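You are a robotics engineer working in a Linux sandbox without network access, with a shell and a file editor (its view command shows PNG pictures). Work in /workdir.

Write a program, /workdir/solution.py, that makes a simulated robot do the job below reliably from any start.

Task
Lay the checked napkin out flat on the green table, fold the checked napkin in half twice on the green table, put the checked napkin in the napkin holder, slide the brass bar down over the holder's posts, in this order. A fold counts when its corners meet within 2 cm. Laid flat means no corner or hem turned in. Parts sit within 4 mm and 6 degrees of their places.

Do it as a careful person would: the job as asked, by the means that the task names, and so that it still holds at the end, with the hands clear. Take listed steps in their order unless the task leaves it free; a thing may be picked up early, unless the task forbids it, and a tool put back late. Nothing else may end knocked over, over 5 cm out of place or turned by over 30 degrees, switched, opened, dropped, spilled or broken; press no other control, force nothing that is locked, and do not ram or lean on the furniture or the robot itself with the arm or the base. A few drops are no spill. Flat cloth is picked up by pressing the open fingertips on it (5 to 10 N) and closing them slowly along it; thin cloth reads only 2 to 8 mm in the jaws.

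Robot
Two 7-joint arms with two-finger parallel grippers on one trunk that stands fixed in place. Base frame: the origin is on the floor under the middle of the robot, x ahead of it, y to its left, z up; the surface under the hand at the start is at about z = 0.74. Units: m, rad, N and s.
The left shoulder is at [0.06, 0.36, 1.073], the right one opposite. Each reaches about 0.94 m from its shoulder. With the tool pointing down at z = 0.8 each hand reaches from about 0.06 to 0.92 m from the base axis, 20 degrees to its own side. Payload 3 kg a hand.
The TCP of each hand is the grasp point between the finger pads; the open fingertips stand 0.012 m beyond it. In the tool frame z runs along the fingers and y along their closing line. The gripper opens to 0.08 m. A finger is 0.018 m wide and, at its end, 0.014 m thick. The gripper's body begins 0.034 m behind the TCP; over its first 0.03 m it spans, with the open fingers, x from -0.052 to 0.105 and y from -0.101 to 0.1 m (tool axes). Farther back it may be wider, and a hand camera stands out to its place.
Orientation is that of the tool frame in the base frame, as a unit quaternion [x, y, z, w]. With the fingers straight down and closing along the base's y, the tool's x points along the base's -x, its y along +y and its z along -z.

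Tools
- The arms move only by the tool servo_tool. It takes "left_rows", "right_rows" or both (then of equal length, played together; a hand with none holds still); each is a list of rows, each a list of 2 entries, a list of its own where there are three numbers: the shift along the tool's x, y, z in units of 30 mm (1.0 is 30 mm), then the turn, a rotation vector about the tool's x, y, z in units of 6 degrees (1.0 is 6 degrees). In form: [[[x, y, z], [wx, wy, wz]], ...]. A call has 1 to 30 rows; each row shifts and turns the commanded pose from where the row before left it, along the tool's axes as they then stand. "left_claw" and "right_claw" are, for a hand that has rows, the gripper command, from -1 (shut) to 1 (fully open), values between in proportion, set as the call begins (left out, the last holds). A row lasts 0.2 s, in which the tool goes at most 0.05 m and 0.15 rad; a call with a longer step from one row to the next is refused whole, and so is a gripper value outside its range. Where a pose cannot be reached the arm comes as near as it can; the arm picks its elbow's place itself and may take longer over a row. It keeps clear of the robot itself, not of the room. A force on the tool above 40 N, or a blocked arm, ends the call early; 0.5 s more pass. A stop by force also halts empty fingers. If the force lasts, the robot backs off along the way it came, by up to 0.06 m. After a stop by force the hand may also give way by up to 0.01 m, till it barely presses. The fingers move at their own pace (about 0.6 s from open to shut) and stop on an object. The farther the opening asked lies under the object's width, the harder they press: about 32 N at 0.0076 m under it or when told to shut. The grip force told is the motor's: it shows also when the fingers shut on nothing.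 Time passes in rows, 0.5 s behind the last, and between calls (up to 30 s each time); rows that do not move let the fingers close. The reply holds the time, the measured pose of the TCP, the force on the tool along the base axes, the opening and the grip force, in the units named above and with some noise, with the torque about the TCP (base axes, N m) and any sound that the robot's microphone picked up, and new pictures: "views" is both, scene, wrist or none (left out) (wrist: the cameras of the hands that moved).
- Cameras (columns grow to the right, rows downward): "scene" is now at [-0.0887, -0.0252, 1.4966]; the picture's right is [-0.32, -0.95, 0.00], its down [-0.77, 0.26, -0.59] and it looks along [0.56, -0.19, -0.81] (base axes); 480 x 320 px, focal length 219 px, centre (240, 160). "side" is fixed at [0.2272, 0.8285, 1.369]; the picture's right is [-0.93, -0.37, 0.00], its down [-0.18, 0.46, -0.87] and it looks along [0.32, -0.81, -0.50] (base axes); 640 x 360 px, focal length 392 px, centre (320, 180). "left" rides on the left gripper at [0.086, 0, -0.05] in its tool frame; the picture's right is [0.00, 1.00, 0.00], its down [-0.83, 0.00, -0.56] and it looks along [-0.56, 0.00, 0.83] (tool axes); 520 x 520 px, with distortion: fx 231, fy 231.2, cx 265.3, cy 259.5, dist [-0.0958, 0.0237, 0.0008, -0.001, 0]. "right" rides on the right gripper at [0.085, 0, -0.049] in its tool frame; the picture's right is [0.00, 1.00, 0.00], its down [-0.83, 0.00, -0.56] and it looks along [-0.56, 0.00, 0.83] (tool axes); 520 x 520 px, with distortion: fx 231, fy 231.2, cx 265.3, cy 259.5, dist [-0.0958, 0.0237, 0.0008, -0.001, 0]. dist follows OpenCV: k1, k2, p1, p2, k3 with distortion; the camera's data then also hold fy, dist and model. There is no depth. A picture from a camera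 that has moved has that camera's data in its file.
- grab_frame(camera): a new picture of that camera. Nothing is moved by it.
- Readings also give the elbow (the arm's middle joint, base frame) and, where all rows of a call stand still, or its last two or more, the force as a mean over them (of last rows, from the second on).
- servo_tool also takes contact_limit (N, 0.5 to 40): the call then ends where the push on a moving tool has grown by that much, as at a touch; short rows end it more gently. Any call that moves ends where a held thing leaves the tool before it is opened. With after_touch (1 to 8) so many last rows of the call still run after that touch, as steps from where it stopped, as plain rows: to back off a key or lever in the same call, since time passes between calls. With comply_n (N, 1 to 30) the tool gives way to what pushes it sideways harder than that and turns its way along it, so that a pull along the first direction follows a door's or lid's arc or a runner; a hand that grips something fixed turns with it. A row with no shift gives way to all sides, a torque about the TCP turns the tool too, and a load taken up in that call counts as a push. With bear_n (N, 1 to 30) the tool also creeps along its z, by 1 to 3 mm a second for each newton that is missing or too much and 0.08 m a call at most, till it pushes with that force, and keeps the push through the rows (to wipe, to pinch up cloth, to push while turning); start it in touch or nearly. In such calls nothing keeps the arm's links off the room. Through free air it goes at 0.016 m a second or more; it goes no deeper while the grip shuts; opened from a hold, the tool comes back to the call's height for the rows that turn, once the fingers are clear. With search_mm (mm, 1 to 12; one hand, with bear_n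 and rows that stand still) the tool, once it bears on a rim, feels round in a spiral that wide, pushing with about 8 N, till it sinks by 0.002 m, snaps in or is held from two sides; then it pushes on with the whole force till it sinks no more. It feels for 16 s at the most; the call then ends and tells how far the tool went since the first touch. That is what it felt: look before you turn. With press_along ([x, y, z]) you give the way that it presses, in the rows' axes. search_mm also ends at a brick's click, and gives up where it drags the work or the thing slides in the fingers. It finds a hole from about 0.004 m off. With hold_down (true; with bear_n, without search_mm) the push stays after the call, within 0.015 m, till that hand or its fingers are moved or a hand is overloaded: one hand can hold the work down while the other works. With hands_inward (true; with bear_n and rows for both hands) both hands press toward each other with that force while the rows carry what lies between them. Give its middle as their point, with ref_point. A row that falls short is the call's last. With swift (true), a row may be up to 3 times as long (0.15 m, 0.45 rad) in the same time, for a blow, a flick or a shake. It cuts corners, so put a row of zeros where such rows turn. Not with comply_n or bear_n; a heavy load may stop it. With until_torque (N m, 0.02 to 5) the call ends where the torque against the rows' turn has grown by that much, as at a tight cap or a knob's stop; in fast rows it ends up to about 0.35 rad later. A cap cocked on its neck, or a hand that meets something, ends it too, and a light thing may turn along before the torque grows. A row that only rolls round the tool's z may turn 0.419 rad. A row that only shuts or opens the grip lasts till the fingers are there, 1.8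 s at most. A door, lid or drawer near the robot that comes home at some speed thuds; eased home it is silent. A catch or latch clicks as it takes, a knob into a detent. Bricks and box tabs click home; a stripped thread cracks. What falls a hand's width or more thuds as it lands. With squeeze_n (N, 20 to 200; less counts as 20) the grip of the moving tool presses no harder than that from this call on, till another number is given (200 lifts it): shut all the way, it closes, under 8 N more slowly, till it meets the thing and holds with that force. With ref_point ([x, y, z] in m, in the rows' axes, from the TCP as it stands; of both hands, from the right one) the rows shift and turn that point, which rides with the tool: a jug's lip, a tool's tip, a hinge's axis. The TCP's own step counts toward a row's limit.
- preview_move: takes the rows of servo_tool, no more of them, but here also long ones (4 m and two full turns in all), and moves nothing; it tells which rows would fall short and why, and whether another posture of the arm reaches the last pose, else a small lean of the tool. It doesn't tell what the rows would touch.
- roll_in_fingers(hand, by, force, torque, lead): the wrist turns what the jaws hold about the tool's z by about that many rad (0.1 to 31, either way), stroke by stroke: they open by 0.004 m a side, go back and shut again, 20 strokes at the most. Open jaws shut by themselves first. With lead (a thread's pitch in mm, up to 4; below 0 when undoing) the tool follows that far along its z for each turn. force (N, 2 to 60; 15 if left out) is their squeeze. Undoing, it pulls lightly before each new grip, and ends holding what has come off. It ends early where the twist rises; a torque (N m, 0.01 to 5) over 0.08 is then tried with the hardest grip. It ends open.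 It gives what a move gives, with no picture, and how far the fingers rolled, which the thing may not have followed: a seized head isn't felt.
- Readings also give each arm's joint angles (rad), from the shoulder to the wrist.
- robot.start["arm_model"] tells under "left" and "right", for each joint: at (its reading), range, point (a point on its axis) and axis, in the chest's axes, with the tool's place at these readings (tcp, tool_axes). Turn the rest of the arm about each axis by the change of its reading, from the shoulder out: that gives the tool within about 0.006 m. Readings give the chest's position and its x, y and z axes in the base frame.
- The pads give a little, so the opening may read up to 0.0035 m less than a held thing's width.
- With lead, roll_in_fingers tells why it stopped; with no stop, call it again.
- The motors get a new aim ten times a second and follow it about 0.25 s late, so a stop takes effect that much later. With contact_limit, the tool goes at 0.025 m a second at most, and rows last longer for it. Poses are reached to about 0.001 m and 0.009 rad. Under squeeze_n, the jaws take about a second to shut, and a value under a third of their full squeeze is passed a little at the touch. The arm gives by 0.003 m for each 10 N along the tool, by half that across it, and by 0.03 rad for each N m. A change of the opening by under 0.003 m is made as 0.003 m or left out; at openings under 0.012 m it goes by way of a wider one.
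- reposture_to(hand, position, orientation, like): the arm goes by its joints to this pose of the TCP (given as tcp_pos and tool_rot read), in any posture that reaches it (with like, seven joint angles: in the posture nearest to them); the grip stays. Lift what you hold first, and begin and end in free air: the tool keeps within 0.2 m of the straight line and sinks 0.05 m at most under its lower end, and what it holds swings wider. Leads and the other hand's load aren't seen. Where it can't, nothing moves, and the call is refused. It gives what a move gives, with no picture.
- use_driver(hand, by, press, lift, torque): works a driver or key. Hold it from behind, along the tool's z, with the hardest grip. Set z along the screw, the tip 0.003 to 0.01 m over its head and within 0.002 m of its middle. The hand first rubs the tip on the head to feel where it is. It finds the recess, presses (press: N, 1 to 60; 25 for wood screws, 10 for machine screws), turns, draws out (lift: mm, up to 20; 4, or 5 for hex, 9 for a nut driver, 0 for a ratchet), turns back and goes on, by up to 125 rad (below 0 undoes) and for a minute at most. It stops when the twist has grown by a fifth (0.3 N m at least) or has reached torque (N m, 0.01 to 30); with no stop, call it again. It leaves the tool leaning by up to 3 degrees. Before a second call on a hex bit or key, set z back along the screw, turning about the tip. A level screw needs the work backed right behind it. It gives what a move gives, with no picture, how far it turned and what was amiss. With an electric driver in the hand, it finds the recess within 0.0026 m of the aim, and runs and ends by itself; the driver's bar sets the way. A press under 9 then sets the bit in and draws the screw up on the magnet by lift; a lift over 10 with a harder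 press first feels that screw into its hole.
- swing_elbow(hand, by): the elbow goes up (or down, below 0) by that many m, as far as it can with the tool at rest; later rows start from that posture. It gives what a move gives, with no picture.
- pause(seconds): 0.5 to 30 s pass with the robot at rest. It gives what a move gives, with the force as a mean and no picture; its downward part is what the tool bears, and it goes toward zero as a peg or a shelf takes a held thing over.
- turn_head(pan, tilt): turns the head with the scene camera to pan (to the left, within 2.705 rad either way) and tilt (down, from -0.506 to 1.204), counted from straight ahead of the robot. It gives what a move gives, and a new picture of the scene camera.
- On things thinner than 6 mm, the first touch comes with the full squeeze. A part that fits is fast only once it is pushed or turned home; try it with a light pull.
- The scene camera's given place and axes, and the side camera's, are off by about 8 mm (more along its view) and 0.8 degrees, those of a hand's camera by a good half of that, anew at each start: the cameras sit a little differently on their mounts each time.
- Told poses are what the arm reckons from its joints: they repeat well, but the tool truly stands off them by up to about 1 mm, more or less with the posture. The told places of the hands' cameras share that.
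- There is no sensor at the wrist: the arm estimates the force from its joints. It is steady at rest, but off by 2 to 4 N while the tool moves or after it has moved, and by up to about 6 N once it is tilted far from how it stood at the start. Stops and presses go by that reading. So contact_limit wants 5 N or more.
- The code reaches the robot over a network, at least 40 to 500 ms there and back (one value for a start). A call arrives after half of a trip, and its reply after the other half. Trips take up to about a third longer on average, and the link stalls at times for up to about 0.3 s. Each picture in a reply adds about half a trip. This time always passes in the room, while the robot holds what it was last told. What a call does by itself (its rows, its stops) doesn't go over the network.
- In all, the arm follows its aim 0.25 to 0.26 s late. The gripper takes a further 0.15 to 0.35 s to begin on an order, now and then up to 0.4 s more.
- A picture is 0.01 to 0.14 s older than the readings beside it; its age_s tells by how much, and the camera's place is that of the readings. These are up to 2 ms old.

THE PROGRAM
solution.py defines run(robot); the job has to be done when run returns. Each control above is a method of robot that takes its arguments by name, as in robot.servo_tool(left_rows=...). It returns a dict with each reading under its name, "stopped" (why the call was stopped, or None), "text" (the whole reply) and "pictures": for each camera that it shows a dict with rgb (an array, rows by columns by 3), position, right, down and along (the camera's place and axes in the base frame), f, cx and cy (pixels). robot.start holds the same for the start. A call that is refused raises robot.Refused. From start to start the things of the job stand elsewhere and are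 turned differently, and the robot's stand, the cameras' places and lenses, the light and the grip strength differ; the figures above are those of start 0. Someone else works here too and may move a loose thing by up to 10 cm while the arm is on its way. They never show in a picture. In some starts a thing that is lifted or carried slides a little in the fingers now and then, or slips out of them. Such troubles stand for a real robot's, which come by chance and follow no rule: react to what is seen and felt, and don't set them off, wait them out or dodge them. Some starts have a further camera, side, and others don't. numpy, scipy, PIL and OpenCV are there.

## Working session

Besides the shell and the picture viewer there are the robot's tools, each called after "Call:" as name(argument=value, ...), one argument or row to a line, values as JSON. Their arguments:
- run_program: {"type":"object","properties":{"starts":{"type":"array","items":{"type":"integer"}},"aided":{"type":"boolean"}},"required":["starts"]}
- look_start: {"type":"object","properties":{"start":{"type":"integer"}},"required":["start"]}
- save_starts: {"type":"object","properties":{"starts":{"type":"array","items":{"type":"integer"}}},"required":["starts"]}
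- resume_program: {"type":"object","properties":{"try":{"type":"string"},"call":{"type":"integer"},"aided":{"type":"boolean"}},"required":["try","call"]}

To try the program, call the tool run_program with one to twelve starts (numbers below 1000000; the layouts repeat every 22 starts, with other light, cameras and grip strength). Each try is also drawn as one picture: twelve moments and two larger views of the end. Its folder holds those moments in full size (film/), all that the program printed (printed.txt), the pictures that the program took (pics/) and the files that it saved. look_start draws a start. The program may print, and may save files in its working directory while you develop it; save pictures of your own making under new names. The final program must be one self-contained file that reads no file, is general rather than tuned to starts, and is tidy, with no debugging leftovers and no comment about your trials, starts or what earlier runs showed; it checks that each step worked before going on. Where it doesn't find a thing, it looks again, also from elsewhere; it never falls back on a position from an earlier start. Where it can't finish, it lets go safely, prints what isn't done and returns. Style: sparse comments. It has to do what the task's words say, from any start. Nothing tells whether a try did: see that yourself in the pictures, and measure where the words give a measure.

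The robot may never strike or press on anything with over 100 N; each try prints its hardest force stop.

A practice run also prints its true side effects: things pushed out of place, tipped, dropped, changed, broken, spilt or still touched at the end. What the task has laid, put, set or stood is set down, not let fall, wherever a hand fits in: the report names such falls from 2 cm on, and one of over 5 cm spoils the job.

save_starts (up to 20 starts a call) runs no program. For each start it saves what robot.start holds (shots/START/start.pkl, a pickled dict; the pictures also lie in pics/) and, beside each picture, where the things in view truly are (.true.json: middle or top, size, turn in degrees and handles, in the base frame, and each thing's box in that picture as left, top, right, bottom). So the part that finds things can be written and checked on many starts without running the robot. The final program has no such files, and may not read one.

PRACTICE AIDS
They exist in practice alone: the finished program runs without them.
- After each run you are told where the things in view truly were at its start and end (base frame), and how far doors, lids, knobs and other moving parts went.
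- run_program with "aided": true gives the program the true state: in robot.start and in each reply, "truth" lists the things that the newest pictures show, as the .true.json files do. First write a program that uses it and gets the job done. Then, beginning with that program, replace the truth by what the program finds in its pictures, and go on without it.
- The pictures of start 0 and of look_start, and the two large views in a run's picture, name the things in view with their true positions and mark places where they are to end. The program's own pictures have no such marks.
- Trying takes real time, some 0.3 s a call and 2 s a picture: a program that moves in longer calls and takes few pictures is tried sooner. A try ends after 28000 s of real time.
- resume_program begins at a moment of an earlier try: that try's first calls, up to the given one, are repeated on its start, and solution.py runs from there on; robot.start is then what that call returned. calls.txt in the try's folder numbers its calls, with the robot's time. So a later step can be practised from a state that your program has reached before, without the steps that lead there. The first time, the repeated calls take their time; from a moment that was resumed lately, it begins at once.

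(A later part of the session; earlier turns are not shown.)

```bash
cd /workdir; cat src/shape.py; cat t26.py
```

```text
SIDE = 0.33
CHECK = SIDE / 28
BITE = 0.06


class Outline:
    """The napkin's silhouette as a closed line (anticlockwise, 2 mm steps), with the run of its checks."""

    def __init__(self, view, centre, z, board):
        self.view = view
        self.grid = grid = Grid(centre, (0.7, 0.9), 0.0015)
        self.mask, seen = cloth_mask(view, grid, z, board)
        self.area = self.mask.sum() * grid.res ** 2
        self.share = self.area / SIDE ** 2
        self.found = self.share > 0.02
        if not self.found:
            return
        seen[[0, -1]] = seen[:, [0, -1]] = False
        self.whole = not (grow(self.mask, 2) & ~seen).any()
        self.centre = grid.xy[self.mask].mean(0)
        self.rgb = view.sample(grid.at(z))[0]
        line = max(cv2.findContours(self.mask.astype(np.uint8), cv2.RETR_EXTERNAL, cv2.CHAIN_APPROX_NONE)[0], key=len)
        line = ndimage.gaussian_filter1d(grid.world(line[:, 0]), 1.0, axis=0, mode="wrap")
        if cross(line, np.roll(line, -1, 0)).sum() < 0:
            line = line[::-1]
        line = np.vstack([line, line[:1]])
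        run = np.r_[0, np.cumsum(np.linalg.norm(np.diff(line, axis=0), axis=1))]
        self.line = np.stack([np.interp(np.arange(0, run[-1], 0.002), run, c) for c in line.T], 1)
        self.depth = (ndimage.distance_transform_edt(self.mask) - ndimage.distance_transform_edt(~self.mask)) * grid.res
        self.stripes = np.sqrt(np.maximum(view.tints(self.rgb)[0] - 0.15, 0))
        xx, xy, yy = (ndimage.gaussian_filter(self.stripes, 2, order=order) for order in ((2, 0), (1, 1), (0, 2)))
        weave = (xx - yy + 2j * xy) ** 2 * (self.depth > 0.007)
        self.weave = ndimage.gaussian_filter(weave, 7) / (ndimage.gaussian_filter(np.abs(weave), 7) + 1e-12)

    def read(self, image, xy):
        col, row = np.moveaxis(self.grid.pixel(xy), -1, 0)
        return ndimage.map_coordinates(image, [np.atleast_1d(row), np.atleast_1d(col)], order=1)

    def askew(self, xy, direction):
        """The angle between a direction and the checks at these places, in degrees."""
        return abs(wrap(np.degrees(np.angle(self.read(self.weave, xy).mean())) / 4 - heading(direction), 90))

    def is_smooth(self):
        """Tells whether the checks run along the outline's sides nearly everywhere."""
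        along = (self.weave * np.exp(-4j * np.radians(heading(self.sides()[1])))).real
        log('   smooth %.2f' % np.percentile(along[self.depth > 0.012], 5))  #dev
        return np.percentile(along[self.depth > 0.012], 5) > 0.17

    def tips(self):
        """The convex vertices; 'score' tells how much each looks like one of the napkin's own corners."""
        line, n = self.line, len(self.line)
        back, ahead = np.roll(line, 11, 0) - line, np.roll(line, -11, 0) - line
        angle = np.degrees(np.arctan2(cross(ahead, back), (ahead * back).sum(1))) % 360
        tips = []
        for i in np.flatnonzero((angle <= ndimage.minimum_filter1d(angle, 19, mode="wrap")) & (angle < 158)):
            arms = [line[(i + s * np.arange(3, 19)) % n] for s in (1, -1)]
            (p, a, bend_a), (q, b, bend_b) = fit_line(arms[0]), fit_line(arms[1])
            opening = np.degrees(np.arctan2(cross(a, b), a @ b)) % 360
            at = p + a * cross(q - p, b) / cross(a, b) if 40 < opening < 140 else line[i]
            blunt = norm(at - line[i])
            at = at if blunt < 0.008 else line[i]
            inward = towards(heading(a) + opening / 2)
            skew = np.hypot(self.askew(at + 0.025 * a + 0.012 * inward, a), self.askew(at + 0.025 * b + 0.012 * inward, b))
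            cost = ((opening - 90) / 20) ** 2 + (skew / 20) ** 2 + (blunt / 0.009) ** 2 + ((bend_a + bend_b) / 0.005) ** 2
            tips.append(dict(at=at, index=i, ahead=a, back=b, inward=inward, opening=opening, blunt=blunt, score=np.exp(-cost)))
        return tips

    def sharp(self, places, within=0.012):
        """Tells for each place whether the outline has a right-angled tip there."""
        tips = [tip["at"] for tip in self.tips() if tip["blunt"] < 0.008 and tip["opening"] < 112]
        return [any(norm(tip - xy) < within for tip in tips) for xy in places]

    def hems(self, tips):
        """Pairs of tips with the cloth to the left of their chord, and the log odds that one whole hem joins them."""
        line, n, cells = self.line, len(self.line), self.grid.xy[self.mask]
        tangent = (np.roll(line, -6, 0) - np.roll(line, 6, 0)) @ [1, 1j]
        tangent /= np.abs(tangent) + 1e-9
        along_checks = (self.read(self.weave, line + 0.014 * np.c_[-tangent.imag, tangent.real]) / tangent ** 4).real
        bulk = [np.sum(np.linalg.norm(cells - tip["at"], axis=1) < 0.06) * self.grid.res ** 2 / (np.pi * 0.03 ** 2) for tip in tips]
        for a, bulk_a in zip(tips, bulk):
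            for b, bulk_b in zip(tips, bulk):
                arc = (a["index"] + np.arange((b["index"] - a["index"]) % n)) % n
                along = unit(b["at"] - a["at"])
                if 0.19 < norm(b["at"] - a["at"]) < 0.42 and np.mean(cross(cells - a["at"], along) > 0) < 0.35:
                    bulge = max(cross(line[arc] - a["at"], along).max(), 0)
                    yield a, b, (1.1 + 1.7 * (a["score"] + b["score"]) - 1.45 * (bulk_a + bulk_b) - 19 * bulge
                                 - 14 * abs(0.002 * len(arc) - SIDE) + 1.8 * along_checks[arc[8:-8]].mean())

    def bite(self, target, closing):
        """The place near the target where both open fingertips stand well on the cloth."""
        shifts = np.mgrid[-0.04:0.041:0.002, -0.04:0.041:0.002].reshape(2, -1).T
        cost = np.linalg.norm(shifts, axis=1)
        for side in (-1, 1):
            cost += 1.5 * np.maximum(0.008 - self.read(self.depth, target + shifts + side * (BITE / 2 + 0.005) * towards(closing)), 0)
        return target + shifts[cost.argmin()]

    def inside(self, start, way, depth):
        """The first place that lies this deep within the outline, on a ray that begins a little before start."""
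        ray = start + np.outer(np.arange(-0.04, 0.12, 0.001), way)
        return ray[np.argmax(self.read(self.depth, ray) >= depth)]

    def halfway(self, a, b):
        """The place between two hems that has equally many checks to either side, and the number of all these checks."""
        along, run = unit(b - a), np.arange(0, norm(b - a), 0.001)
        band = a + run[:, None, None] * along + np.linspace(-CHECK, CHECK, 12)[:, None] * left_of(along)
        profile = self.read(self.stripes, band).mean(1)
        wave = (profile - ndimage.gaussian_filter1d(profile, 15)) * np.exp(-1j * np.pi * run / CHECK)
        count = np.unwrap(np.angle(ndimage.gaussian_filter1d(wave, 14, mode="constant"))) / np.pi + run / CHECK + 0.5
        return a + along * np.interp(round((count[0] + count[-1]) / 2), count, run), count[-1] - count[0]

    def corners(self, first):
        """The outline's four outermost places, anticlockwise from the one that lies most in the direction first."""
        box = np.roll(self.box(), -np.argmax(self.box() @ first), 0)
        return np.array([self.line[np.argmax(self.line @ (box[i] - box[i - 2]))] for i in range(4)])

    def sides(self):
        box = self.box()
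        return sorted((box[1] - box[0], box[2] - box[1]), key=norm)

    def box(self):
        """The corners of the smallest rectangle round the outline, anticlockwise."""
        corners = cv2.boxPoints(cv2.minAreaRect((self.line * 1000).astype(np.float32))).astype(float) / 1000
        return corners if cross(corners[1] - corners[0], corners[2] - corners[1]) > 0 else corners[::-1]


def fit_line(points):
    middle = points.mean(0)
    along = np.linalg.svd(points - middle, full_matrices=False)[2][0]
    along = along if along @ (points[-1] - points[0]) > 0 else -along
    return middle, along, np.std(cross(points - middle, along))
exec(open('t24.py').read().split("if __name__")[0])
import os
def one_face(s):
    long,maps=unit(s.sides()[1]),[]
    return maps
def pattern(s):
    """local agreement with one plane check pattern"""
    b=s.box(); mid=b.mean(0); u=unit(b[1]-b[0]); v=left_of(u)
    g=np.mgrid[-.1:.1:.0015,-.1:.1:.0015]; xy=mid+g[0][...,None]*u+g[1][...,None]*v
    im=s.read(s.stripes,xy); depth=s.read(s.depth,xy); m=depth>.004; core=depth>.015
    G=lambda a,sg:ndimage.gaussian_filter(a*m,sg,mode='constant')/(ndimage.gaussian_filter(m*1.,sg,mode='constant')+1e-6)
    out=[]
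    for ax in (0,1):
        sg=[8,2] if ax==0 else [2,8]
        w=G((im-G(im,sg))*np.exp(-1j*np.pi*g[ax]/CHECK),sg)
        ks=np.arange(-40,41,2.)
        E0,E1=np.exp(-1j*np.outer(ks,g[0][:,0])),np.exp(-1j*np.outer(ks,g[1][0]))
        F=E0@(w*core)@E1.T; i,j=np.unravel_index(abs(F).argmax(),F.shape)
        r=w*np.outer(E0[i],E1[j])/F[i,j]*core.sum()
        out.append(r)
    return out,depth,xy,im
if __name__=='__main__':
  rows=[];ims=[]
  for f in sorted(sum([glob.glob(p) for p in sys.argv[1:]],[])):
    try: s,n=load(f)
    except Exception as e: print(f,repr(e)); continue
    if not s or not s.found or norm(s.sides()[1])>.2: continue
    k=np.array(n['own_corners']); mx=1000*max(norm((p-q)[:2]) for p in k for q in k); m3=1000*max(norm(p-q) for p in k for q in k)
    R,depth,xy,im=pattern(s); c=np.minimum(R[0].real,R[1].real)
    w=(s.weave*np.exp(-4j*np.radians(heading(s.sides()[1])))).real
    rows.append((mx,'%3.0f %3.0f %-28s box %.0f %.0f sm %5.2f'%(mx,m3,f[5:-4].replace('start',''),*[1000*norm(x) for x in s.sides()],np.percentile(w[s.depth>.012],5))+' | '+' '.join('%5.2f'%c[depth>d].min() for d in (.012,.016,.02,.025))+' | %.3f %.3f'%((c[depth>.012]<0).mean(),(c[depth>.012]<.3).mean())))
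    a=np.hstack([np.dstack([im/im.max()]*3),np.dstack([(R[0].real*.5+.5),(c*.5+.5),(R[1].real*.5+.5)]).clip(0,1)*(depth>.004)[...,None]]); a=(a*255).astype(np.uint8).copy()
    for p in k: cv2.circle(a,tuple(int(x) for x in np.unravel_index(np.linalg.norm(xy-p[:2],axis=2).argmin(),depth.shape)[::-1]),2,(0,0,255),-1)
    cv2.putText(a,'%.0f %s'%(mx,f[5:-4].replace('start','')[:12]),(2,10),0,.4,(0,255,255),1); ims.append((mx,a))
  for r in sorted(rows): print(r[1])
  ims=[a for _,a in sorted(ims,key=lambda x:x[0])]
  while len(ims)%6: ims.append(ims[0]*0)
  cv2.imwrite('/tmp/m.png',np.vstack([np.hstack(ims[r:r+6]) for r in range(0,len(ims),6)]))
```

```bash
cd /workdir; cat src/base.py src/hands.py src/station.py
```

```text
import contextlib
import itertools

import cv2
import numpy as np
from scipy import ndimage, optimize
from scipy.spatial.transform import Rotation as Rot

TABLE = 0.74
HANDS = ("left", "right")
SHOULDER = {"left": np.array([0.06, 0.36]), "right": np.array([0.06, -0.36])}
SHOULDER_HEIGHT = 1.073
WRIST_MIDDLE = {"left": -45.0, "right": 45.0}
DOWN = Rot.from_quat([0, 1, 0, 0])
UP = np.array([0, 0, 1.0])
X, Y = np.eye(2)


def unit(v):
    return np.asarray(v, float) / max(np.linalg.norm(v), 1e-9)


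def norm(v):
    return float(np.linalg.norm(v))


def heading(v):
    return float(np.degrees(np.arctan2(v[1], v[0])))


def towards(degrees):
    return np.array([np.cos(np.radians(degrees)), np.sin(np.radians(degrees))])


def wrap(degrees, period=360):
    return (degrees + period / 2) % period - period / 2


def left_of(v):
    return np.array([-v[1], v[0]])


def cross(a, b):
    return a[..., 0] * b[..., 1] - a[..., 1] * b[..., 0]


def xyz(xy, z):
    return np.array([xy[0], xy[1], z], float)


def tipped(lean=(0, 0)):
    """The turn that leans hanging fingers' tips along this level vector, by its length in degrees."""
    return Rot.from_rotvec([lean[1], -lean[0], 0], degrees=True)


def tool(yaw=0.0, lean=(0, 0)):
    """Fingers down, turned by yaw and then leant."""
    return tipped(lean) * Rot.from_euler("z", yaw, degrees=True) * DOWN


def yaw_lean(rot):
    z = rot.apply(UP)
    lean = unit(z[:2]) * np.degrees(np.arccos(np.clip(-z[2], -1, 1)))
    upright = tipped(-lean) * rot
    return heading(-upright.apply([1, 0, 0])), lean


def wrist_yaw(hand, xy, yaw):
    """The value of yaw, modulo 360, that lies within the last joint's travel at this place."""
    middle = heading(xy[:2] - SHOULDER[hand]) + WRIST_MIDDLE[hand]
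    return middle + wrap(yaw - middle)


class Bot:
    def __init__(self, robot):
        self.robot = robot
        self.s = dict(robot.start)
        self.mount = {hand: np.zeros(6) for hand in HANDS}

    def call(self, name, **args):
        reply = getattr(self.robot, name)(**args)
        self.s.update(reply)
        return reply

    def pos(self, hand):
        return np.array(self.s[hand + "_tcp_pos"], float)

    def rot(self, hand):
        return Rot.from_quat(self.s[hand + "_tool_rot"])

    def tips(self, hand):
        return self.pos(hand) + self.rot(hand).apply(0.012 * UP)

    def roll(self, hand):
        return self.rot(hand).apply([0, 1, 0])[2]

    def gap(self, hand):
        return self.s[hand + "_finger_gap"]

    def force(self, hand):
        return np.array(self.s[hand + "_contact_force"], float)

    def rows(self, hand, poses, scale=1):
        p, r = self.pos(hand), self.rot(hand)
        rows = []
        for q, s in poses:
            shift, turn = r.inv().apply(q - p), (r.inv() * s).as_rotvec()
            shift *= min(1, 0.0495 * scale / max(norm(shift), 1e-9))
            turn *= min(1, 0.148 * scale / max(norm(turn), 1e-9))
            rows.append([(shift / 0.03).tolist(), (turn / np.radians(6)).tolist()])
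            p, r = p + r.apply(shift), r * Rot.from_rotvec(turn)
        return rows

    def paths(self, goals, step, turn):
        """Poses, equally many for each hand, through its list of (position, rotation), where None keeps what was."""
        legs = {}
        for hand, way in goals.items():
            p, r = self.pos(hand), self.rot(hand)
            legs[hand] = []
            for q, s in way if isinstance(way, list) else [way]:
                q, s = p if q is None else np.array(q, float), r if s is None else s
                (yaw0, lean0), (yaw1, lean1) = yaw_lean(r), yaw_lean(s)
                spin = wrist_yaw(hand, q, yaw1) - wrist_yaw(hand, p, yaw0)
                legs[hand].append((np.r_[p, yaw0, lean0], np.r_[q - p, spin, lean1 - lean0]))
                p, r = q, s
        paths = {hand: [] for hand in goals}
        for leg in zip(*legs.values()):
            n = int(np.ceil(max(max(norm(d[:3]) / step, norm(d[3:]) / turn, 1) for _, d in leg)))
            for hand, (a, d) in zip(goals, leg):
                paths[hand] += [(v[:3], tool(v[3], v[4:])) for v in a + np.outer(np.arange(1, n + 1) / n, d)]
        return paths

    def move(self, goals, step=0.045, turn=8.0, **args):
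        """Tells whether all hands arrived."""
        paths = self.paths(goals, step, turn)
        for i in range(0, max(map(len, paths.values())), 30):
            reply = self.call("servo_tool", **{h + "_rows": self.rows(h, p[i:i + 30]) for h, p in paths.items()}, **args)
            if reply["stopped"] or any(norm(self.pos(h) - p[i:i + 30][-1][0]) > 0.015 for h, p in paths.items()):
                return False
        return True

    def can(self, goals):
        """Tells, without moving, whether all hands would arrive."""
        rows = {hand + "_rows": self.rows(hand, path[:30], 20) for hand, path in self.paths(goals, 0.15, 30).items()}
        try:
            reply = self.robot.preview_move(**rows)
        except self.robot.Refused:
            return False
        if "fall short" in reply["text"]: log('   PREVIEW', reply["text"][:130])  #dev
        return "fall short" not in reply["text"]

    def reposture(self, hand, p, rot):
        """Goes to this pose by the joints, with the elbow up."""
        out, sense = heading(p[:2] - SHOULDER[hand]), 1 if hand == "right" else -1
        like = np.radians([sense * out, 0, 0, 115, 0, 65, sense * (out - wrist_yaw(hand, p, yaw_lean(rot)[0]))])
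        try:
            self.call("reposture_to", hand=hand, position=list(p), orientation=rot.as_quat().tolist(), like=like.tolist())
        except self.robot.Refused:
            return False
        return True

    def shift(self, hands, *shifts, **args):
        """Moves the hands alike through these shifts from where they are."""
        return self.move({hand: [(self.pos(hand) + shift, None) for shift in shifts] for hand in hands}, **args)

    def jaws(self, hands, opening):
        return self.call("servo_tool", **{hand + "_rows": [[[0, 0, 0], [0, 0, 0]]] for hand in hands}, **claws(hands, opening))

    def view(self, hand):
        pic = self.call("grab_frame", camera=hand)["pictures"][hand]
        return View(pic, self.pos(hand), self.rot(hand), self.gap(hand)).adjust(self.mount[hand])


def claws(hands, opening):
    return {hand + "_claw": float(np.clip(opening / 0.04 - 1, -1, 1)) for hand in hands}


def comfortable(hand, p, yaw):
    """The yaw nearest to this one that leaves the last joint some room at p."""
    middle = heading(p[:2] - SHOULDER[hand]) + WRIST_MIDDLE[hand]
    return middle + float(np.clip(wrap(yaw - middle), -138, 138))


def either_way(hand, p, closing):
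    """Of the two yaws that close the jaws along this heading, the one that is easier on the wrist."""
    middle = heading(p[:2] - SHOULDER[hand]) + WRIST_MIDDLE[hand]
    return middle + wrap(closing - 90 - middle, 180)


def stance(hand, p, yaw, partner=None):
    """The rotation at p with this yaw. The wrist leans away from a partner hand, and as far as the arm's span asks."""
    wanted = 0 if partner is None else 17 * np.sign((partner[:2] - p[:2]) @ towards(yaw))
    degrees = np.array(sorted(range(-50, 51), key=abs))
    leans = np.r_[np.outer(wanted + degrees[:55], towards(yaw)), np.outer(degrees, unit(p[:2] - SHOULDER[hand]))]
    angles = np.radians(np.linalg.norm(leans, axis=1))
    fingers = np.c_[np.radians(leans) * np.sinc(angles / np.pi)[:, None], -np.cos(angles)]
    shoulder = xyz(SHOULDER[hand], SHOULDER_HEIGHT) - p
    spans = np.hypot(np.linalg.norm(np.cross(fingers, shoulder), axis=1) - 0.088, fingers @ shoulder + 0.207)
    possible = (spans > 0.245) & (spans < 0.686)
    return tool(yaw, leans[possible.argmax() if possible.any() else -1])


def tip_at(xy, z, rot):
    """The TCP's place when the middle of the fingertips' lowest edge is at this place."""
    along, side = rot.apply(UP), rot.apply([1, 0, 0])
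    return xyz(xy, z) - 0.012 * along + UP * 0.009 * abs(side[2])


# The napkin is laid along a track beside the holder, where both hands reach: U runs along it and W from left to right.
ACROSS = -65.0
U, W = towards(ACROSS + 90), towards(ACROSS)
PARKED = {"left": np.array([0.42, 0.35, TABLE + 0.27]), "right": np.array([0.45, -0.4, TABLE + 0.3])}
CAMERA = np.array([0.086, 0, -0.05])


class Failed(Exception):
    pass


class Station:
    """The robot at the table: finds the things there and gets the hands about."""

    def __init__(self, robot):
        self.bot = Bot(robot)
        self.holder = self.bar = None
        self.napkin = np.array([0.55, -0.6])

    def arcs(self, goals):
        """Ways up, across and down to the goals."""
        ways = {}
        for hand, (p, rot) in goals.items():
            here, top = self.bot.pos(hand), TABLE + 0.13
            out = here[:2] - SHOULDER[hand]
            ways[hand] = [(xyz(SHOULDER[hand] + unit(out) * max(norm(out), 0.37), max(here[2], top)), None),
                          (xyz(p, max(p[2], top)), rot), (p, rot)]
        return ways

    def go(self, goals):
        """Takes empty hands to poses in free air, and untwists the arms where that is needed."""
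        bot = self.bot
        if goals:
            bot.move(self.arcs(goals), **claws(goals, 0.08))
        for hand, (p, rot) in goals.items():
            if norm(bot.pos(hand) - p) > 0.015:
                bot.move(self.arcs({hand: (p, rot)}))
            if norm(bot.pos(hand) - p) > 0.015 or abs(bot.s[hand + "_joint angles"][2]) > 0.7:
                log('REPOSTURE', hand, bot.pos(hand), p)  #dev
                bot.reposture(hand, p, rot)

    def alone(self, hand):
        """The goal that takes the other hand out of this one's way, unless it is there already."""
        other = HANDS[hand == "left"]
        return {other: (PARKED[other], tool(ACROSS * (other == "left")))} if norm(self.bot.pos(other) - PARKED[other]) > 0.015 else {}

    def look(self, xy, height, yaw=0, hand="right"):
        """A picture by the hand's camera from above this place."""
        rot = tool(yaw, -16 * towards(yaw))
        self.go({**self.alone(hand), hand: (xyz(xy, TABLE + height) - rot.apply(CAMERA), rot)})
        return self.bot.view(hand)

    def overhead(self, xy, hand="right"):
        """The place nearest to xy over which the hand's camera can stand."""
        out = xy - SHOULDER[hand]
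        return SHOULDER[hand] + unit(out) * np.clip(norm(out), 0.32, 0.64)

    def locate(self, name, finder, places, height):
        """Looks from one place after the other until the thing shows, and then measures it from straight above."""
        for xy in places:
            for _ in range(3):
                pose = finder(self.look(self.overhead(xy), height))
                if not pose:
                    break
                if norm(self.overhead(pose[0][:2]) - self.overhead(xy)) < 0.02:
                    log('FOUND', name, pose, miss(self.bot, name, pose))  #dev
                    return pose
                xy = pose[0][:2]
        raise Failed(f"the {name} was not found")

    def find_holder(self):
        places = [self.holder[0][:2]] if self.holder else []
        places += [np.array(xy) for xy in ((0.45, -0.05), (0.6, -0.1), (0.45, 0.15), (0.45, -0.3), (0.6, -0.4), (0.5, -0.65))]
        self.holder = self.locate("napkin holder", find_holder_in, places, 0.32)

    def find_bar(self):
        places = [self.bar[0][:2]] if self.bar else []
        places += [self.in_holder(x, y) for x, y in ((-0.16, 0), (0, 0), (-0.1, -0.2), (-0.1, 0.15), (0.15, 0), (0.1, -0.25))]
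        self.bar = self.locate("brass bar", find_bar_in, places, 0.27)

    def find_layout(self):
        self.go(self.alone("right"))
        self.find_holder()
        poses = ((0.05, 0.06, 0.34, 0), (-0.05, 0.05, 0.27, 170), (0.04, -0.07, 0.35, 90), (-0.06, -0.05, 0.28, 0))
        mount = find_mount([self.look(self.in_holder(x, y), height, yaw) for x, y, height, yaw in poses], *self.holder)
        log('MOUNT', mount)  #dev
        if mount is not None:
            self.bot.mount["right"] = mount
        self.find_holder()
        self.find_bar()
        beside = self.in_holder(0, -0.3)
        edge = table_edge(self.look(self.overhead(beside - [0.1, 0]), 0.38), beside, -X)
        self.front = min(edge[0], self.bar[0][0])
        self.lay_track()

    def look_again(self):
        """Follows the holder and the bar, should they have been moved; the napkin may hide them."""
        for find in (self.find_holder, self.find_bar):
            with contextlib.suppress(Failed):
                find()
        self.lay_track()

    def lay_track(self):
        passing = self.holder[0][:2] + 0.211 * W
        self.near = passing + U * (max(0.293, self.front + 0.028) - passing[0]) / U[0]
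        self.near[1] = min(self.near[1], -0.345)
        log('LAYOUT', self.front, self.near)  #dev

    def in_holder(self, x, y):
        """A place by the holder's own axes: its posts stand on y."""
        pos, angle = self.holder
        return pos[:2] + x * towards(angle - 90) + y * towards(angle)

    def holder_xy(self, p):
        return level(90 - self.holder[1]).apply(xyz(p, RIM) - self.holder[0])[:2]

    def track(self, along, across):
        return self.near + along * U + across * W

    def surface(self, xy):
        return FLOOR if abs(self.holder_xy(xy)).max() < INSIDE else TABLE

    def outline(self, xy, height, hand="right"):
        """The napkin as it shows from above this place."""
        board = [self.in_holder(x, y) for x, y in ((-0.195, -0.155), (0.123, -0.155), (0.123, 0.155), (-0.195, 0.155))]
        over = self.overhead(xy, hand)
        return Outline(self.look(over, height, hand=hand), over, self.surface(xy) + 0.002, board)

    def survey(self):
        """The napkin's outline."""
        others = [self.track(0.2, 0.15), self.track(0.1, 0.45), self.holder[0][:2], self.track(0.5, 0.3), self.track(0.5, -0.1)]
        for xy in [self.napkin] + others:
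            for height in (0.38, 0.42, 0.5):
                hand = "left" if norm(xy - SHOULDER["right"]) > max(norm(xy - SHOULDER["left"]), 0.66) else "right"
                shape = self.outline(xy, height, hand)
                if not shape.found:
                    break
                xy = self.napkin = shape.centre
                if shape.whole or height == 0.5:
                    corners(self.bot)  #dev
                    return shape
        raise Failed("the napkin was not found")

    def is_clear(self, poses):
        """Tells whether a gripper in these poses keeps off the holder, its board and the bar."""
        spans = [((x, -0.12, RIM - 0.007), (x, 0.12, RIM - 0.007)) for x in (-0.113, -INSIDE, INSIDE, 0.113)]
        for side in (-1, 1):
            spans += [((-0.113, side * y, RIM), (0.113, side * y, RIM)) for y in (INSIDE, 0.125)]
            spans += [((0, side * POST, RIM), (0, side * POST, POST_TOP)), ((-0.19, side * 0.15, BOARD), (0.118, side * 0.15, BOARD))]
        points = [np.linspace(*(xyz(self.in_holder(x, y), z) for x, y, z in span), 20) for span in spans]
        points = np.vstack(points + [self.bar[0] + np.outer(np.linspace(-0.135, 0.135, 20), xyz(towards(self.bar[1]), 0))])
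        for p, rot in poses:
            x, y, z = rot.inv().apply(points - p).T
            body = (z < -0.029) & (((abs(x + 0.008) < 0.05) & (abs(y) < 0.106)) | ((x > 0) & (x < 0.111) & (abs(y) < 0.022)))
            if (body | ((z < 0.016) & (abs(x) < 0.016) & (abs(y) < 0.058))).any():
                return False
        return True

    def fits(self, ways):
        """Tells whether the arms can go these ways without meeting anything."""
        return all(map(self.is_clear, self.bot.paths(ways, 0.012, 8).values())) and self.bot.can(ways)


def table_edge(view, xy, way):
    """Where the table ends, followed this way from a place on it."""
    ray = xy + np.outer(np.arange(0, 0.4, 0.001), way)
    band = ray[:, None] + np.outer(np.linspace(-0.15, 0.15, 100), left_of(way))
    rgb, seen = view.sample(np.dstack([band, np.full(band.shape[:2], TABLE)]))
    red, blue, _ = view.tints(cv2.blur(rgb, (3, 3)))
    green = (seen & (abs(red) < 0.1) & (abs(blue) < 0.12)).mean(1) > 0.25
    return ray[::-1][ndimage.binary_opening(green, iterations=15)[::-1].argmax()]
```

```bash
cd /workdir; cat mk.py; cat src/x2.py src/x3.py src/x5.py src/xlib.py src/guard.py; cat t24.py; cat q.sh
```

```text
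# mk.py [final | key=value ...]
import sys,re,py_compile
final=sys.argv[1:]==['final']
parts=['base','vis','shape','hands','parts']+([] if final else ['xlib'])+['station','cloth','job']
out=[]
for p in parts:
    for l in open(f'/workdir/src/{p}.py'):
        if final and '#dev=' in l: l=re.match(' *',l).group()+l.split('#dev=')[1]
        elif final and '#dev' in l: continue
        out.append(l)
s=''.join(out)
if not final:
    for a in sys.argv[1:]:
        if '=' in a: s+='DEV.update(%s)\n'%a
        else: s+=open(f'/workdir/src/{a}.py').read()
open('/workdir/solution.py','w').write(s); py_compile.compile('/workdir/solution.py',doraise=True)
import os
def variant():
    q=open('/workdir/queue.txt').read().strip().split('\n')
    for i,l in enumerate(q):
        try: os.close(os.open('/workdir/locks/%d'%i,os.O_CREAT|os.O_EXCL))
        except FileExistsError: continue
        log('=== VARIANT',l); return l
    return q[-1]
NS=[0]
def snap(b,tag,h='left'):
    v=b.view(h); cv2.imwrite('s%02d_%s.png'%(NS[0],tag),v.rgb.astype(np.uint8)[100:460,80:440,::-1]); NS[0]+=1
def run(robot):
    j=Job(robot); j.holder=(np.array([.441,-.019,RIM]),90); j.bar=(np.array([.277,-.019,.764]),90); j.front=.2; j.near=np.array([.293,-.351])
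    j.bot.mount['right']=np.array([.004,.001,-.003,-.002,.004,-.009]); j.napkin=np.array([.5,-.364])
    exec(variant(),globals(),dict(j=j,b=j.bot))
def teller(b,o,u,z=TABLE):
    def at(tag,pic=None):
        snap(b,tag,pic or 'left'); n=thing(b,'checked napkin'); f=lambda p:(np.c_[[u,left_of(u),[0,0]],UP]@(p-xyz(o,z))*1000).round().astype(int).tolist()
        if not n: return
        k=np.array(n['own_corners']); log('   AT',tag,*[f(k[i]) for i in (1,0,3,2)],'tips',f(b.tips('left')),'g',b.gap('left'),'top',n['top_z'],'max %.0f'%max(1000*norm((p-q)[:2]) for p in k for q in k))
    return at
def stow(j,facing=30):
    at=teller(j.bot,j.in_holder(0,0),X,FLOOR); DEV['at']=at; j.stow(facing); at('end')
def sh(j,d,turn=0,step=.009,force=10,across=0,bear=False,opening=.08,hand='right'):
    b=j.bot; s=j.survey(); gaps(b,'S',False); m=s.box().mean(0)
    j.facing=getattr(j,'facing',30); j.facing+=wrap(heading(s.sides()[1])-j.facing,90)
    yaw=either_way(hand,m,j.facing+90+across+turn/2)-turn/2
    log('   AT shove',d,turn,step,force,across,bear,'facing %.0f'%j.facing)
    if j.touch({hand:(m,tool(yaw))},opening,force):
        b.move({hand:(b.pos(hand)+xyz(d,0),tool(yaw+1.06*turn))},step=step,turn=8 if step>.02 else 4,**({'bear_n':force} if bear else {})); st(b,'AT stroked'); b.shift([hand],.05*UP,step=.025)
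    j.napkin=m+d; j.facing+=turn
def end(j): s=j.survey(); gaps(j.bot,'S',False); draw(s,[],'end'); snap(j.bot,'end','right')

def br(j,sense=-1,way=((-0.11, 0.165, 0), (-0.095, 0.142, 0), (-0.065, 0.122, 5),(-0.02, 0.082, 15), (0.03, 0.038, 25), (0.06, 0.012, 30)),up=((0, 0.02, 70), (0.01, 0.06, 45), (0.04, 0.125, 15), (0.08, 0.23, 0)),step=.015,hang=0,op=.016,out=((.012,.002),(.03,.016),(.04,.06))):
    b=j.bot; at=teller(b,j.in_holder(0,0),X,FLOOR); p=b.pos('left')
    if up: b.move({"left":[(p + xyz(-s * Y, z), tool(0, -lean * Y)) for s, z, lean in up]}, step=0.015, turn=5)
    ahead=sense*X; poses=[]
    for x,z,lean in ((way[0][0],.23,hang),*way):
        rot=tool(-90,-lean*ahead); poses.append((tip_at(j.in_holder(sense*x,0),FLOOR+z,rot),rot))
    b.move({'left':poses[:1]},step=.025); at('hang')
    j.lay({'left':poses[1:3]},step); at('land')
    j.lay({'left':poses[3:]},step); at('laid')
    b.jaws(["left"], op); b.shift(["left"], *[xyz(s*ahead,z) for s,z in out], step=0.008); at('free'); j.look(j.in_holder(-.02,.06),.2,0,'left'); snap(b,'top')
COMB=((-.17,.138,0),(-.08,.135,0),(-.05,.11,8),(-.01,.075,18),(.035,.035,27),(.06,.014,30))
LOW=((-.3,.165,0),(-.27,.135,0),(-.22,.09,10),(-.17,.06,20),(-.0,.055,25),(.035,.035,27),(.06,.014,30))
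LEAN=((-.17,.134,25),(-.07,.125,25),(-.04,.10,25),(-.0,.07,25),(.04,.035,27),(.06,.014,30))
def pl(j,span=(-.004,.047),force=10,every=.012,inset=.022,anchor=1,pics=True,tilt=0):
    b=j.bot; j.napkin=np.array([.626,-.297]); shape=j.survey()
    left, right = j.corners(shape)[:2]; across = unit(right - left); along = left_of(across)
    edge = [shape.inside(p, along, 0) for p in (left + inset * across, right - 0.016 * across)]
    grips = j.double_grip([p + np.mean(span) * along for p in edge], slide=np.ptp(span) / 2 * along)
    at=teller(b,edge[0],along)
    if pics: DEV['each']=lambda b,g: at('g%.0f'%(1000*g))
    ok=j.pinch(grips, np.arange(np.ptp(span), 0.012, -every), force, along*anchor, 0.0008); st(b,'AT'); at('up')
    b.shift(HANDS,.04*UP+.03*xyz(along,0),step=.015); at('high'); j.e=edge,along,shape

def sp(j,*bodies,**dev):
    b=j.bot; DEV.update(dev); j.napkin=j.track(.2,.15)
    DEV['at']=lambda tag: tag!='hang' and snap(b,tag)
    for body in bodies:
        shape=j.survey(); tips=shape.tips(); j.is_flat(shape,tips)
        [log(p['odds'],p['body'],bool(p['grips'])) for p in j.pairs(shape,tips,False)]; draw(shape,tips,'s')
        pair=next(p for p in j.pairs(shape,tips,False) if p['body']==body and j.reachable(p['grips']))
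        draw(shape,tips,'b%d'%body,[g[0] for g in pair['grips'].values()]); j.spread(pair,True,body)
        j.draw_out(j.survey(),-j.trailing); shape=j.survey()
        if not j.is_flat(shape,shape.tips()) and j.is_unfolded(shape): j.draw_out(shape,j.trailing)
    shape=j.survey(); tips=shape.tips(); j.is_flat(shape,tips); draw(shape,tips,'end')
NEAR=(.293,-.381); MOUNT=(-.003,0,-.007,0,-.003,.004)

def run(robot):
    j=Job(robot); j.holder=(np.array([.492,-.02,RIM]),90); j.bar=(np.array([.316,.005,.764]),104); j.front=.249; j.near=np.array(NEAR)
    j.bot.mount['right']=np.array(MOUNT); j.napkin=np.array([.68,-.28]); j.survey_=j.survey
    exec(variant(),globals(),dict(j=j,b=j.bot))
def tell(b,o,u,tag,h='left'):
    snap(b,tag,h); n=thing(b,'checked napkin'); f=lambda p:(np.c_[[u,left_of(u),[0,0]],UP]@(p-xyz(o,TABLE))*1000).round().astype(int).tolist()
    if n: log('   AT',tag,*[f(k) for k in np.array(n['own_corners'])],'tips',f(b.tips('left')),'g',b.gap('left'),b.gap('right'))
def ends(j,span,inset=.022):
    shape=j.survey(); j.is_folded(shape,SIDE)
    left, right = j.corners(shape)[:2]; across = unit(right - left); along = left_of(across)
    edge = [shape.inside(p, along, 0) for p in (left + inset * across, right - 0.016 * across)]
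    return shape, j.double_grip([p + np.mean(span) * along for p in edge], slide=np.ptp(span) / 2 * along), edge, along
def pl(j,span=END,force=20,bal=3,inset=.022,back=True):
    b=j.bot; DEV['bal']=bal; log('   AT pl',span,force,bal); shape,grips,edge,along=ends(j,span,inset); tell(b,edge[0],along,'s','right')
    if j.pinch(grips, np.arange(np.ptp(span), 0.012, -.012), force, along):
        b.shift(HANDS,.015*UP+.01*xyz(along,0)); tell(b,edge[0],along,'up'); keep(b,b.view('left'),'up'); log('EDGE',edge,along)
        if back:
            b.move(j.over({h:(xy+np.ptp(span)/2*along,r) for h,(xy,r) in grips.items()},.02,.007),step=.012)
            b.shift(HANDS,*np.outer((.3,.7,1,1),xyz(-along,0))*.03,**claws(HANDS,.064)); b.shift(HANDS,.05*UP,step=.02)
def f2(j,span,force,bal,backoff=.03,bias=.014):
    global END
    END=span; DEV.update(bal=bal,force2=force,backoff=backoff,bias=bias); b=j.bot; j.napkin=np.array([.57,-.42]); j.holder=(np.array([.505,-.012,RIM]),96)
    fo=j.fold_over
    def each(b,g):
        pass
    def fold(shape,grips,edge,along):
        tell(b,edge[0],along,'s','right')
        def at(tag):
            tell(b,edge[0],along,tag)
            if tag=='up': keep(b,b.view('left'),'up'); log('EDGE',edge,along)
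        DEV['at']=at
        r=fo(shape,grips,edge,along); DEV['at']=lambda t:0
        j.is_folded(j.survey(),SIDE/2); tell(b,edge[0],along,'end','right'); return True
    j.fold_over=fold; j.fold_strip()
import os
def variant():
    q=open('/workdir/queue.txt').read().strip().split('\n')
    for i,l in enumerate(q):
        try: os.close(os.open('/workdir/locks/%d'%i,os.O_CREAT|os.O_EXCL))
        except FileExistsError: continue
        log('=== VARIANT',l); return l
    return q[-1]
NS=[0]
def snap(b,tag,h='left'):
    v=b.view(h); cv2.imwrite('s%02d_%s.png'%(NS[0],tag),v.rgb.astype(np.uint8)[100:460,80:440,::-1]); NS[0]+=1
def fold_over(j,shape,grips,edge,along):
    V=eval(variant()); b=j.bot
    c=j.corners(shape); o=c[0]; ac=unit(c[1]-c[0]); al=left_of(ac)
    ends=lambda s,m:np.array([[1000*(s.inside(o+w*ac+q*al,sg*al,0)-o)@al for w in (.02,.07,.125)] for q,sg in ((m,1),(.36,-1))]).round().astype(int)
    g=lambda n:((np.array(n['own_corners'])-xyz(o,TABLE))@np.c_[xyz(al,0),xyz(ac,0),UP]*1000).round().astype(int)
    k=g(thing(b,'checked napkin')); order=np.argsort(k[:,0]); log('   MM strip mid',ends(shape,0).mean(0),'far',ends(shape,0)[1],*k[order].tolist())
    def K(tag):
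        snap(b,tag); n=thing(b,'checked napkin'); n and log('   MM',tag,*g(n)[order].tolist())
    def M(tag):
        s=j.survey(); k=g(thing(b,'checked napkin')); keep(b,s.view,tag); draw(s,[],tag)
        w=(s.weave*np.exp(-4j*np.radians(heading(s.sides()[1])))).real
        log('   MM',tag,'crease %s far %s'%tuple(ends(s,.14)),*k[order].tolist(),'MAX %.0f'%max(norm((p-q)[:2]) for p in k for q in k),'box %.0f %.0f'%tuple(1000*norm(x) for x in s.sides()),'sm %.2f'%np.percentile(w[s.depth>.012],5))
    if not j.pinch(grips, np.arange(np.ptp(END), 0.012, -0.012), 16, along): return False
    K('up'); across=heading(j.chord())
    chord = np.mean([shape.inside(p + SIDE * along, -along, 0) - p for p in edge], 0) + V.get('bias',.01) * left_of(along)
    along, half, held = unit(chord), norm(chord) / 2, END[1]
    top, end = half - held - 0.015, 2 * half - held + V.get('end',-.006)
    way = ((held + 0.045, 0.05), (half - 0.02, top), (half + 0.02, top), (end - 0.035, 0.05), (end, 0.012))
    j.lay(j.abreast([(edge[0] + s * along, z, across) for s, z in way]), 0.02)
    j.napkin = np.mean(edge, 0) + 0.75 * chord
    line={h:(b.tips(h)[:2],b.rot(h)) for h in HANDS}; at=lambda s:{h:(xy+s*along,r) for h,(xy,r) in line.items()}
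    j.let_go(HANDS, 0.03); K('let'); M('loose')
    j.smooth(at(-.03),along,12,V['tilt'],V['force']); M('s1'); 
    j.smooth(at(-.02),along,12,6-V['tilt'],V['force']); M('s2')
    for d in (-.014,.014):
        gr=at(V['at'])
        if j.touch(gr,.004,V['f']): b.shift(HANDS,xyz(d*along,0),step=.004); b.shift(HANDS,.05*UP)
        M('%+d'%(1000*d))
    raise Failed('bench')
Job.fold_over=fold_over

import time,pickle
np.set_printoptions(precision=3,suppress=True,linewidth=250,legacy='1.25')
T0=time.time()
DEV=dict(moves=80,real=2400,bar=False,each=lambda b,g:0,at=lambda tag:0)
LOG=open('log.txt','w')
def log(*a):
    print(*a,file=LOG,flush=True)
def thing(b,name):
    return next((t for t in b.s.get('truth',None) or [] if t['name']==name and 'centre' in t),None)
def st(b,tag):
    log(tag,'t%.0f'%b.s['t'],*[f"| {h[0]} {b.pos(h)} Fz{b.force(h)[2]} g{b.gap(h)} {b.s[h+'_grip_force']}" for h in HANDS if norm(b.pos(h)-PARKED[h])>.02])
HP=[None]
def corners(b):
    h=thing(b,'napkin holder')
    if h:
        p=np.r_[h['centre'][:2],h['yaw']/1000]
        if HP[0] is not None and norm(p-HP[0])>.002: log('HOLDERMOVED',(p-HP[0])*1000)
        HP[0]=p
    n=thing(b,'checked napkin')
    if n: log('     K call',NCALL[0],'real %.0f'%(time.time()-T0),n['own_corners'],n['lies_open'],'top',n['top_z'])
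    else: log('     K call',NCALL[0],'real %.0f'%(time.time()-T0),'[[]] 0 top')
def gaps(b,tag,look=True):
    if 'truth' not in b.s: return
    if look: b.view('right')
    n=thing(b,'checked napkin')
    if n:
        k=np.array(n['own_corners']); u=np.c_[[U,W,[0,0]],UP]; near=[(i,m) for i in range(4) for m in range(i) if norm(k[i]-k[m])<.12]
        log('   GAPS',tag,'max %.0f'%max([0]+[1000*norm((k[i]-k[m])[:2]) for i,m in near]),*['%d%d%s'%(i,m,(u@(k[i]-k[m])*1000).round().astype(int).tolist()) for i,m in near],'top',n['top_z'],'at',n['centre'][:2])
def miss(b,name,pose):
    t=thing(b,name)
    return t and np.r_[(pose[0]-t['centre'])[:2]*1000,(pose[0][2]-t['centre'][2])*1000,wrap(pose[1]-t['yaw'],180)].round(1)
def bar_off(b):
    if 'truth' not in b.s: return
    b.view('right'); t,h=thing(b,'brass bar'),thing(b,'napkin holder')
    return t and h and (np.subtract(t['centre'],h['centre'])*1000,wrap(t['yaw']-h['yaw'],90))
_call=Bot.call
NCALL=[0]
def _logged(self,name,**a):
    r=_call(self,name,**a); NCALL[0]+=1
    extra=[l for l in r['text'].split('\n') if not l.startswith(('t:','left_','right_','chest','head','left joints allow','right joints allow','stops so far','hardest press'))]
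    if extra and name!='grab_frame': log('   !!',NCALL[0],name,r['t'],' / '.join(extra)[:220])
    return r
Bot.call=_logged
NPIC=[0]
def draw(o,tips=(),tag='',extra=()):
    if not o.found: return
    im=o.rgb.clip(0,255).astype(np.uint8).copy()
    for t in tips:
        c=tuple(o.grid.pixel(t['at']).round().astype(int).tolist())
        cv2.circle(im,c,4,(0,0,255) if t['score']>.3 else (255,255,0),1); cv2.putText(im,'%.0f'%(100*t['score']),(c[0]+5,c[1]),0,.6,(0,0,0),2)
    for p in extra: cv2.drawMarker(im,tuple(o.grid.pixel(p).round().astype(int).tolist()),(0,255,255),0,13,2)
    r,c=o.grid.pixel(o.centre)[::-1]
    im=cv2.getRectSubPix(im,(380,380),(float(c),float(r)))
    cv2.imwrite('d%02d_%s.png'%(NPIC[0],tag),im[:,:,::-1]); NPIC[0]+=1
NKEEP=[0]
def keep(b,view,tag):
    pickle.dump(dict({k:(v.astype(np.uint8) if k=='rgb' else v) for k,v in view.__dict__.items()},truth=b.s.get('truth')),open('k%02d_%s.pkl'%(NKEEP[0],tag),'wb')); NKEEP[0]+=1
_run=run
def run(robot):
    import traceback
    try: _run(robot)
    except Exception: log('CRASH',traceback.format_exc()); print('CRASH')
import sys,glob,pickle,re,numpy as np
src=''.join(l for p in ['base','vis','shape','hands','parts','station'] for l in open(f'src/{p}.py') if '#dev' not in l)
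exec(src)
np.set_printoptions(precision=0,suppress=True,linewidth=200)
def load(f):
    d=pickle.load(open(f,'rb')); t=d.pop('truth'); v=View.__new__(View); v.__dict__.update(d); v.rgb=v.rgb.astype(np.float32)
    n=next((x for x in t or [] if x['name']=='checked napkin' and 'centre' in x),None)
    if n is None: print('no truth',f); return None,None
    return Outline(v,np.array(n['centre'][:2]),(FLOOR if '_in.' in f else TABLE)+.002,[np.array(p)+(n['centre'][:2] if '_in.' in f else [9,9]) for p in ((-0.195, -0.155), (0.123, -0.155), (0.123, 0.155), (-0.195, 0.155))]),n
if __name__=='__main__':
  for d in sys.argv[1:]:
    fs=sorted(glob.glob(d+'/k*_folded.pkl')); L=[load(f) for f in fs]
    for (a,na),(b,nb),f in zip(L,L[1:],fs[1:]):
        if a and b and norm(a.sides()[1])>.3 and norm(b.sides()[1])<.25:
            c=a.corners(-U-W); across=unit(c[1]-c[0]); along=left_of(across); o=c[0]
            ends=lambda s,m:[[1000*(s.inside(o+w*across+q*along,sg*along,0)-o)@along for w in (.025,.085,.15)] for q,sg in ((m,1),(.36,-1))]
            A,B=np.array(ends(a,0)),np.array(ends(b,.14))
            g=lambda n:((np.array(n['own_corners'])-xyz(o,TABLE))@np.c_[xyz(along,0),xyz(across,0),UP]*1000).round().astype(int)
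            ka,kb=g(na),g(nb); i=np.argsort(ka[:,0])
            print(f.split('/')[1],'mid',A.mean(0),'crease',B[0],'far',A[1],'->',B[1],'| before',*ka[i].tolist(),'after',*kb[i].tolist())
# q.sh 'variant' ...
rm -rf /workdir/locks; mkdir /workdir/locks; printf '%s\n' "$@" > /workdir/queue.txt
```

```bash
cd /workdir; cp -r src src_130; ls | head -50; ls runs 2>/dev/null | tail -30; python3 t26.py 'runs/1[12]*/k*_folded.pkl' 'runs/130*/k*.pkl' 2>&1 | tail -60
```

```text
__pycache__
bs.sh
dev.py
e1.py
e2.py
ed.py
fake.py
feat.pkl
fl.sh
last.sh
lastn.sh
lk.py
locks
lv.py
mk.py
mk.sh
mo.py
mont.py
mounts44.npy
nf.py
old
pics
pin.py
pk.py
q.sh
queue.txt
rep.sh
runs
sel.py
seq.py
seq2.py
sheet.py
shots
solution.py
src
src_011
src_016
src_021
src_044
src_051
src_067
src_089
src_090
src_109
src_117
src_128
src_129
src_130
start0
sum.py
128_start16
128_start17
128_start18
128_start19
128_start20
128_start21
129_start10
129_start11
129_start14
129_start16
129_start2
129_start3
129_start4
129_start5
129_start6
129_start7
129_start8
129_start9
130_start10
130_start13
130_start25
130_start26
130_start29
130_start3
130_start32
130_start4
130_start47
130_start54
130_start69
130_start7
 13  16 124_10/k03_folded            box 173 183 sm  0.55 | -0.31  0.15  0.43  0.58 | 0.005 0.016
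 14  16 129_14/k04_folded            box 172 176 sm  0.32 | -0.80 -0.43 -0.17  0.26 | 0.010 0.022
 14  16 129_14/k03_folded            box 174 177 sm  0.33 | -0.58 -0.31 -0.08  0.27 | 0.008 0.022
 15  16 129_14/k02_folded            box 172 176 sm  0.39 | -0.48 -0.25 -0.03  0.19 | 0.008 0.021
 15  18 129_11/k04_folded            box 175 176 sm  0.34 | -0.48 -0.25 -0.07  0.34 | 0.007 0.020
 16  18 129_11/k02_folded            box 175 176 sm  0.31 | -0.76 -0.39 -0.15  0.27 | 0.009 0.023
 16  18 129_11/k03_folded            box 175 177 sm  0.31 | -0.56 -0.29 -0.07  0.33 | 0.007 0.021
 17  17 118_6/k02_folded             box 176 176 sm  0.46 | -0.17 -0.13  0.28  0.54 | 0.007 0.034
 17  18 118_6/k03_folded             box 177 178 sm  0.40 | -0.05 -0.04  0.18  0.42 | 0.007 0.044
 18  19 118_6/k04_folded             box 175 177 sm  0.40 | -0.08 -0.08  0.01  0.38 | 0.006 0.036
 19  20 118_3/k04_folded             box 175 179 sm  0.55 | -0.15 -0.09  0.32  0.50 | 0.008 0.023
 19  20 118_3/k02_folded             box 175 180 sm  0.52 | -0.39 -0.26  0.22  0.61 | 0.011 0.030
 19  20 118_3/k03_folded             box 175 181 sm  0.55 | -0.12 -0.05  0.34  0.50 | 0.004 0.022
 20  23 118_4/k02_folded             box 175 177 sm  0.40 | -0.13  0.04  0.21  0.37 | 0.001 0.015
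 20  23 118_4/k03_folded             box 174 179 sm  0.47 | -0.14  0.04  0.18  0.38 | 0.001 0.012
 22  25 118_4/k04_folded             box 174 179 sm  0.53 |  0.03  0.13  0.28  0.42 | 0.000 0.005
 22  23 129_10/k02_folded            box 178 178 sm  0.45 | -0.66 -0.26 -0.05  0.01 | 0.040 0.099
 23  23 129_10/k03_folded            box 180 181 sm  0.39 | -1.44 -1.26 -0.76 -0.42 | 0.068 0.122
 23  25 129_16/k02_folded            box 177 186 sm  0.36 | -1.45 -1.45 -1.43 -1.13 | 0.109 0.159
 23  28 129_6/k02_folded             box 174 177 sm  0.14 | -1.33 -0.76 -0.22  0.02 | 0.026 0.045
 23  24 129_10/k06_folded            box 176 188 sm  0.37 | -1.48 -1.37 -1.35 -1.31 | 0.178 0.250
 23  24 118_5/k02_folded             box 174 178 sm  0.62 |  0.03  0.11  0.25  0.51 | 0.000 0.012
 25  25 118_5/k03_folded             box 173 178 sm  0.66 |  0.16  0.19  0.25  0.49 | 0.000 0.008
 25  26 118_5/k04_folded             box 173 178 sm  0.69 |  0.16  0.23  0.32  0.42 | 0.000 0.007
 31  31 129_3/k02_folded             box 176 184 sm  0.59 | -0.45 -0.22 -0.04  0.27 | 0.004 0.012
 32  36 129_4/k02_folded             box 171 192 sm  0.35 | -1.26 -0.93 -0.63 -0.47 | 0.069 0.106
 37  37 129_7/k02_folded             box 179 193 sm  0.43 | -0.88 -0.74 -0.51 -0.13 | 0.028 0.052
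 76  79 130_32/k02_loose             box 173 178 sm  0.14 | -2.02 -2.02 -2.02 -2.02 | 0.302 0.367
 89  89 130_32/k03_s1                box 173 178 sm  0.19 | -1.79 -1.65 -1.51 -1.51 | 0.169 0.275
 89  89 130_32/k04_s2                box 173 179 sm -0.11 | -2.15 -1.94 -1.83 -1.70 | 0.232 0.322
 89  89 130_32/k05_-14               box 173 178 sm -0.07 | -1.86 -1.76 -1.71 -1.58 | 0.215 0.313
 89  90 130_32/k06_+14               box 173 177 sm -0.07 | -1.83 -1.68 -1.68 -1.53 | 0.210 0.305
 94  94 130_47/k03_loose             box 171 184 sm -0.02 | -2.82 -2.09 -2.07 -2.01 | 0.291 0.407
105 107 130_47/k04_s1                box 182 186 sm -0.17 | -2.56 -2.49 -2.42 -2.34 | 0.287 0.358
105 107 130_47/k05_s2                box 183 185 sm -0.13 | -2.60 -2.51 -2.42 -2.32 | 0.281 0.352
105 107 130_47/k07_+14               box 185 188 sm -0.21 | -2.45 -2.41 -2.35 -2.29 | 0.268 0.353
107 108 130_47/k06_-14               box 187 189 sm -0.18 | -2.37 -2.35 -2.30 -2.24 | 0.301 0.372
145 145 118_9/k02_folded             box 160 176 sm -0.35 | -2.59 -2.59 -2.59 -2.59 | 0.196 0.255
155 155 127_10/k03_folded            box 174 181 sm -0.26 | -2.58 -2.58 -2.58 -2.58 | 0.246 0.337
158 158 118_10/k02_folded            box 178 180 sm  0.29 | -1.11 -1.11 -1.11 -1.11 | 0.195 0.270
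177 177 118_1/k02_folded             box 173 186 sm  0.17 | -3.00 -2.83 -2.83 -2.80 | 0.316 0.380
196 196 118_8/k02_folded             box 172 185 sm  0.07 | -2.71 -2.71 -2.71 -2.59 | 0.317 0.364
```

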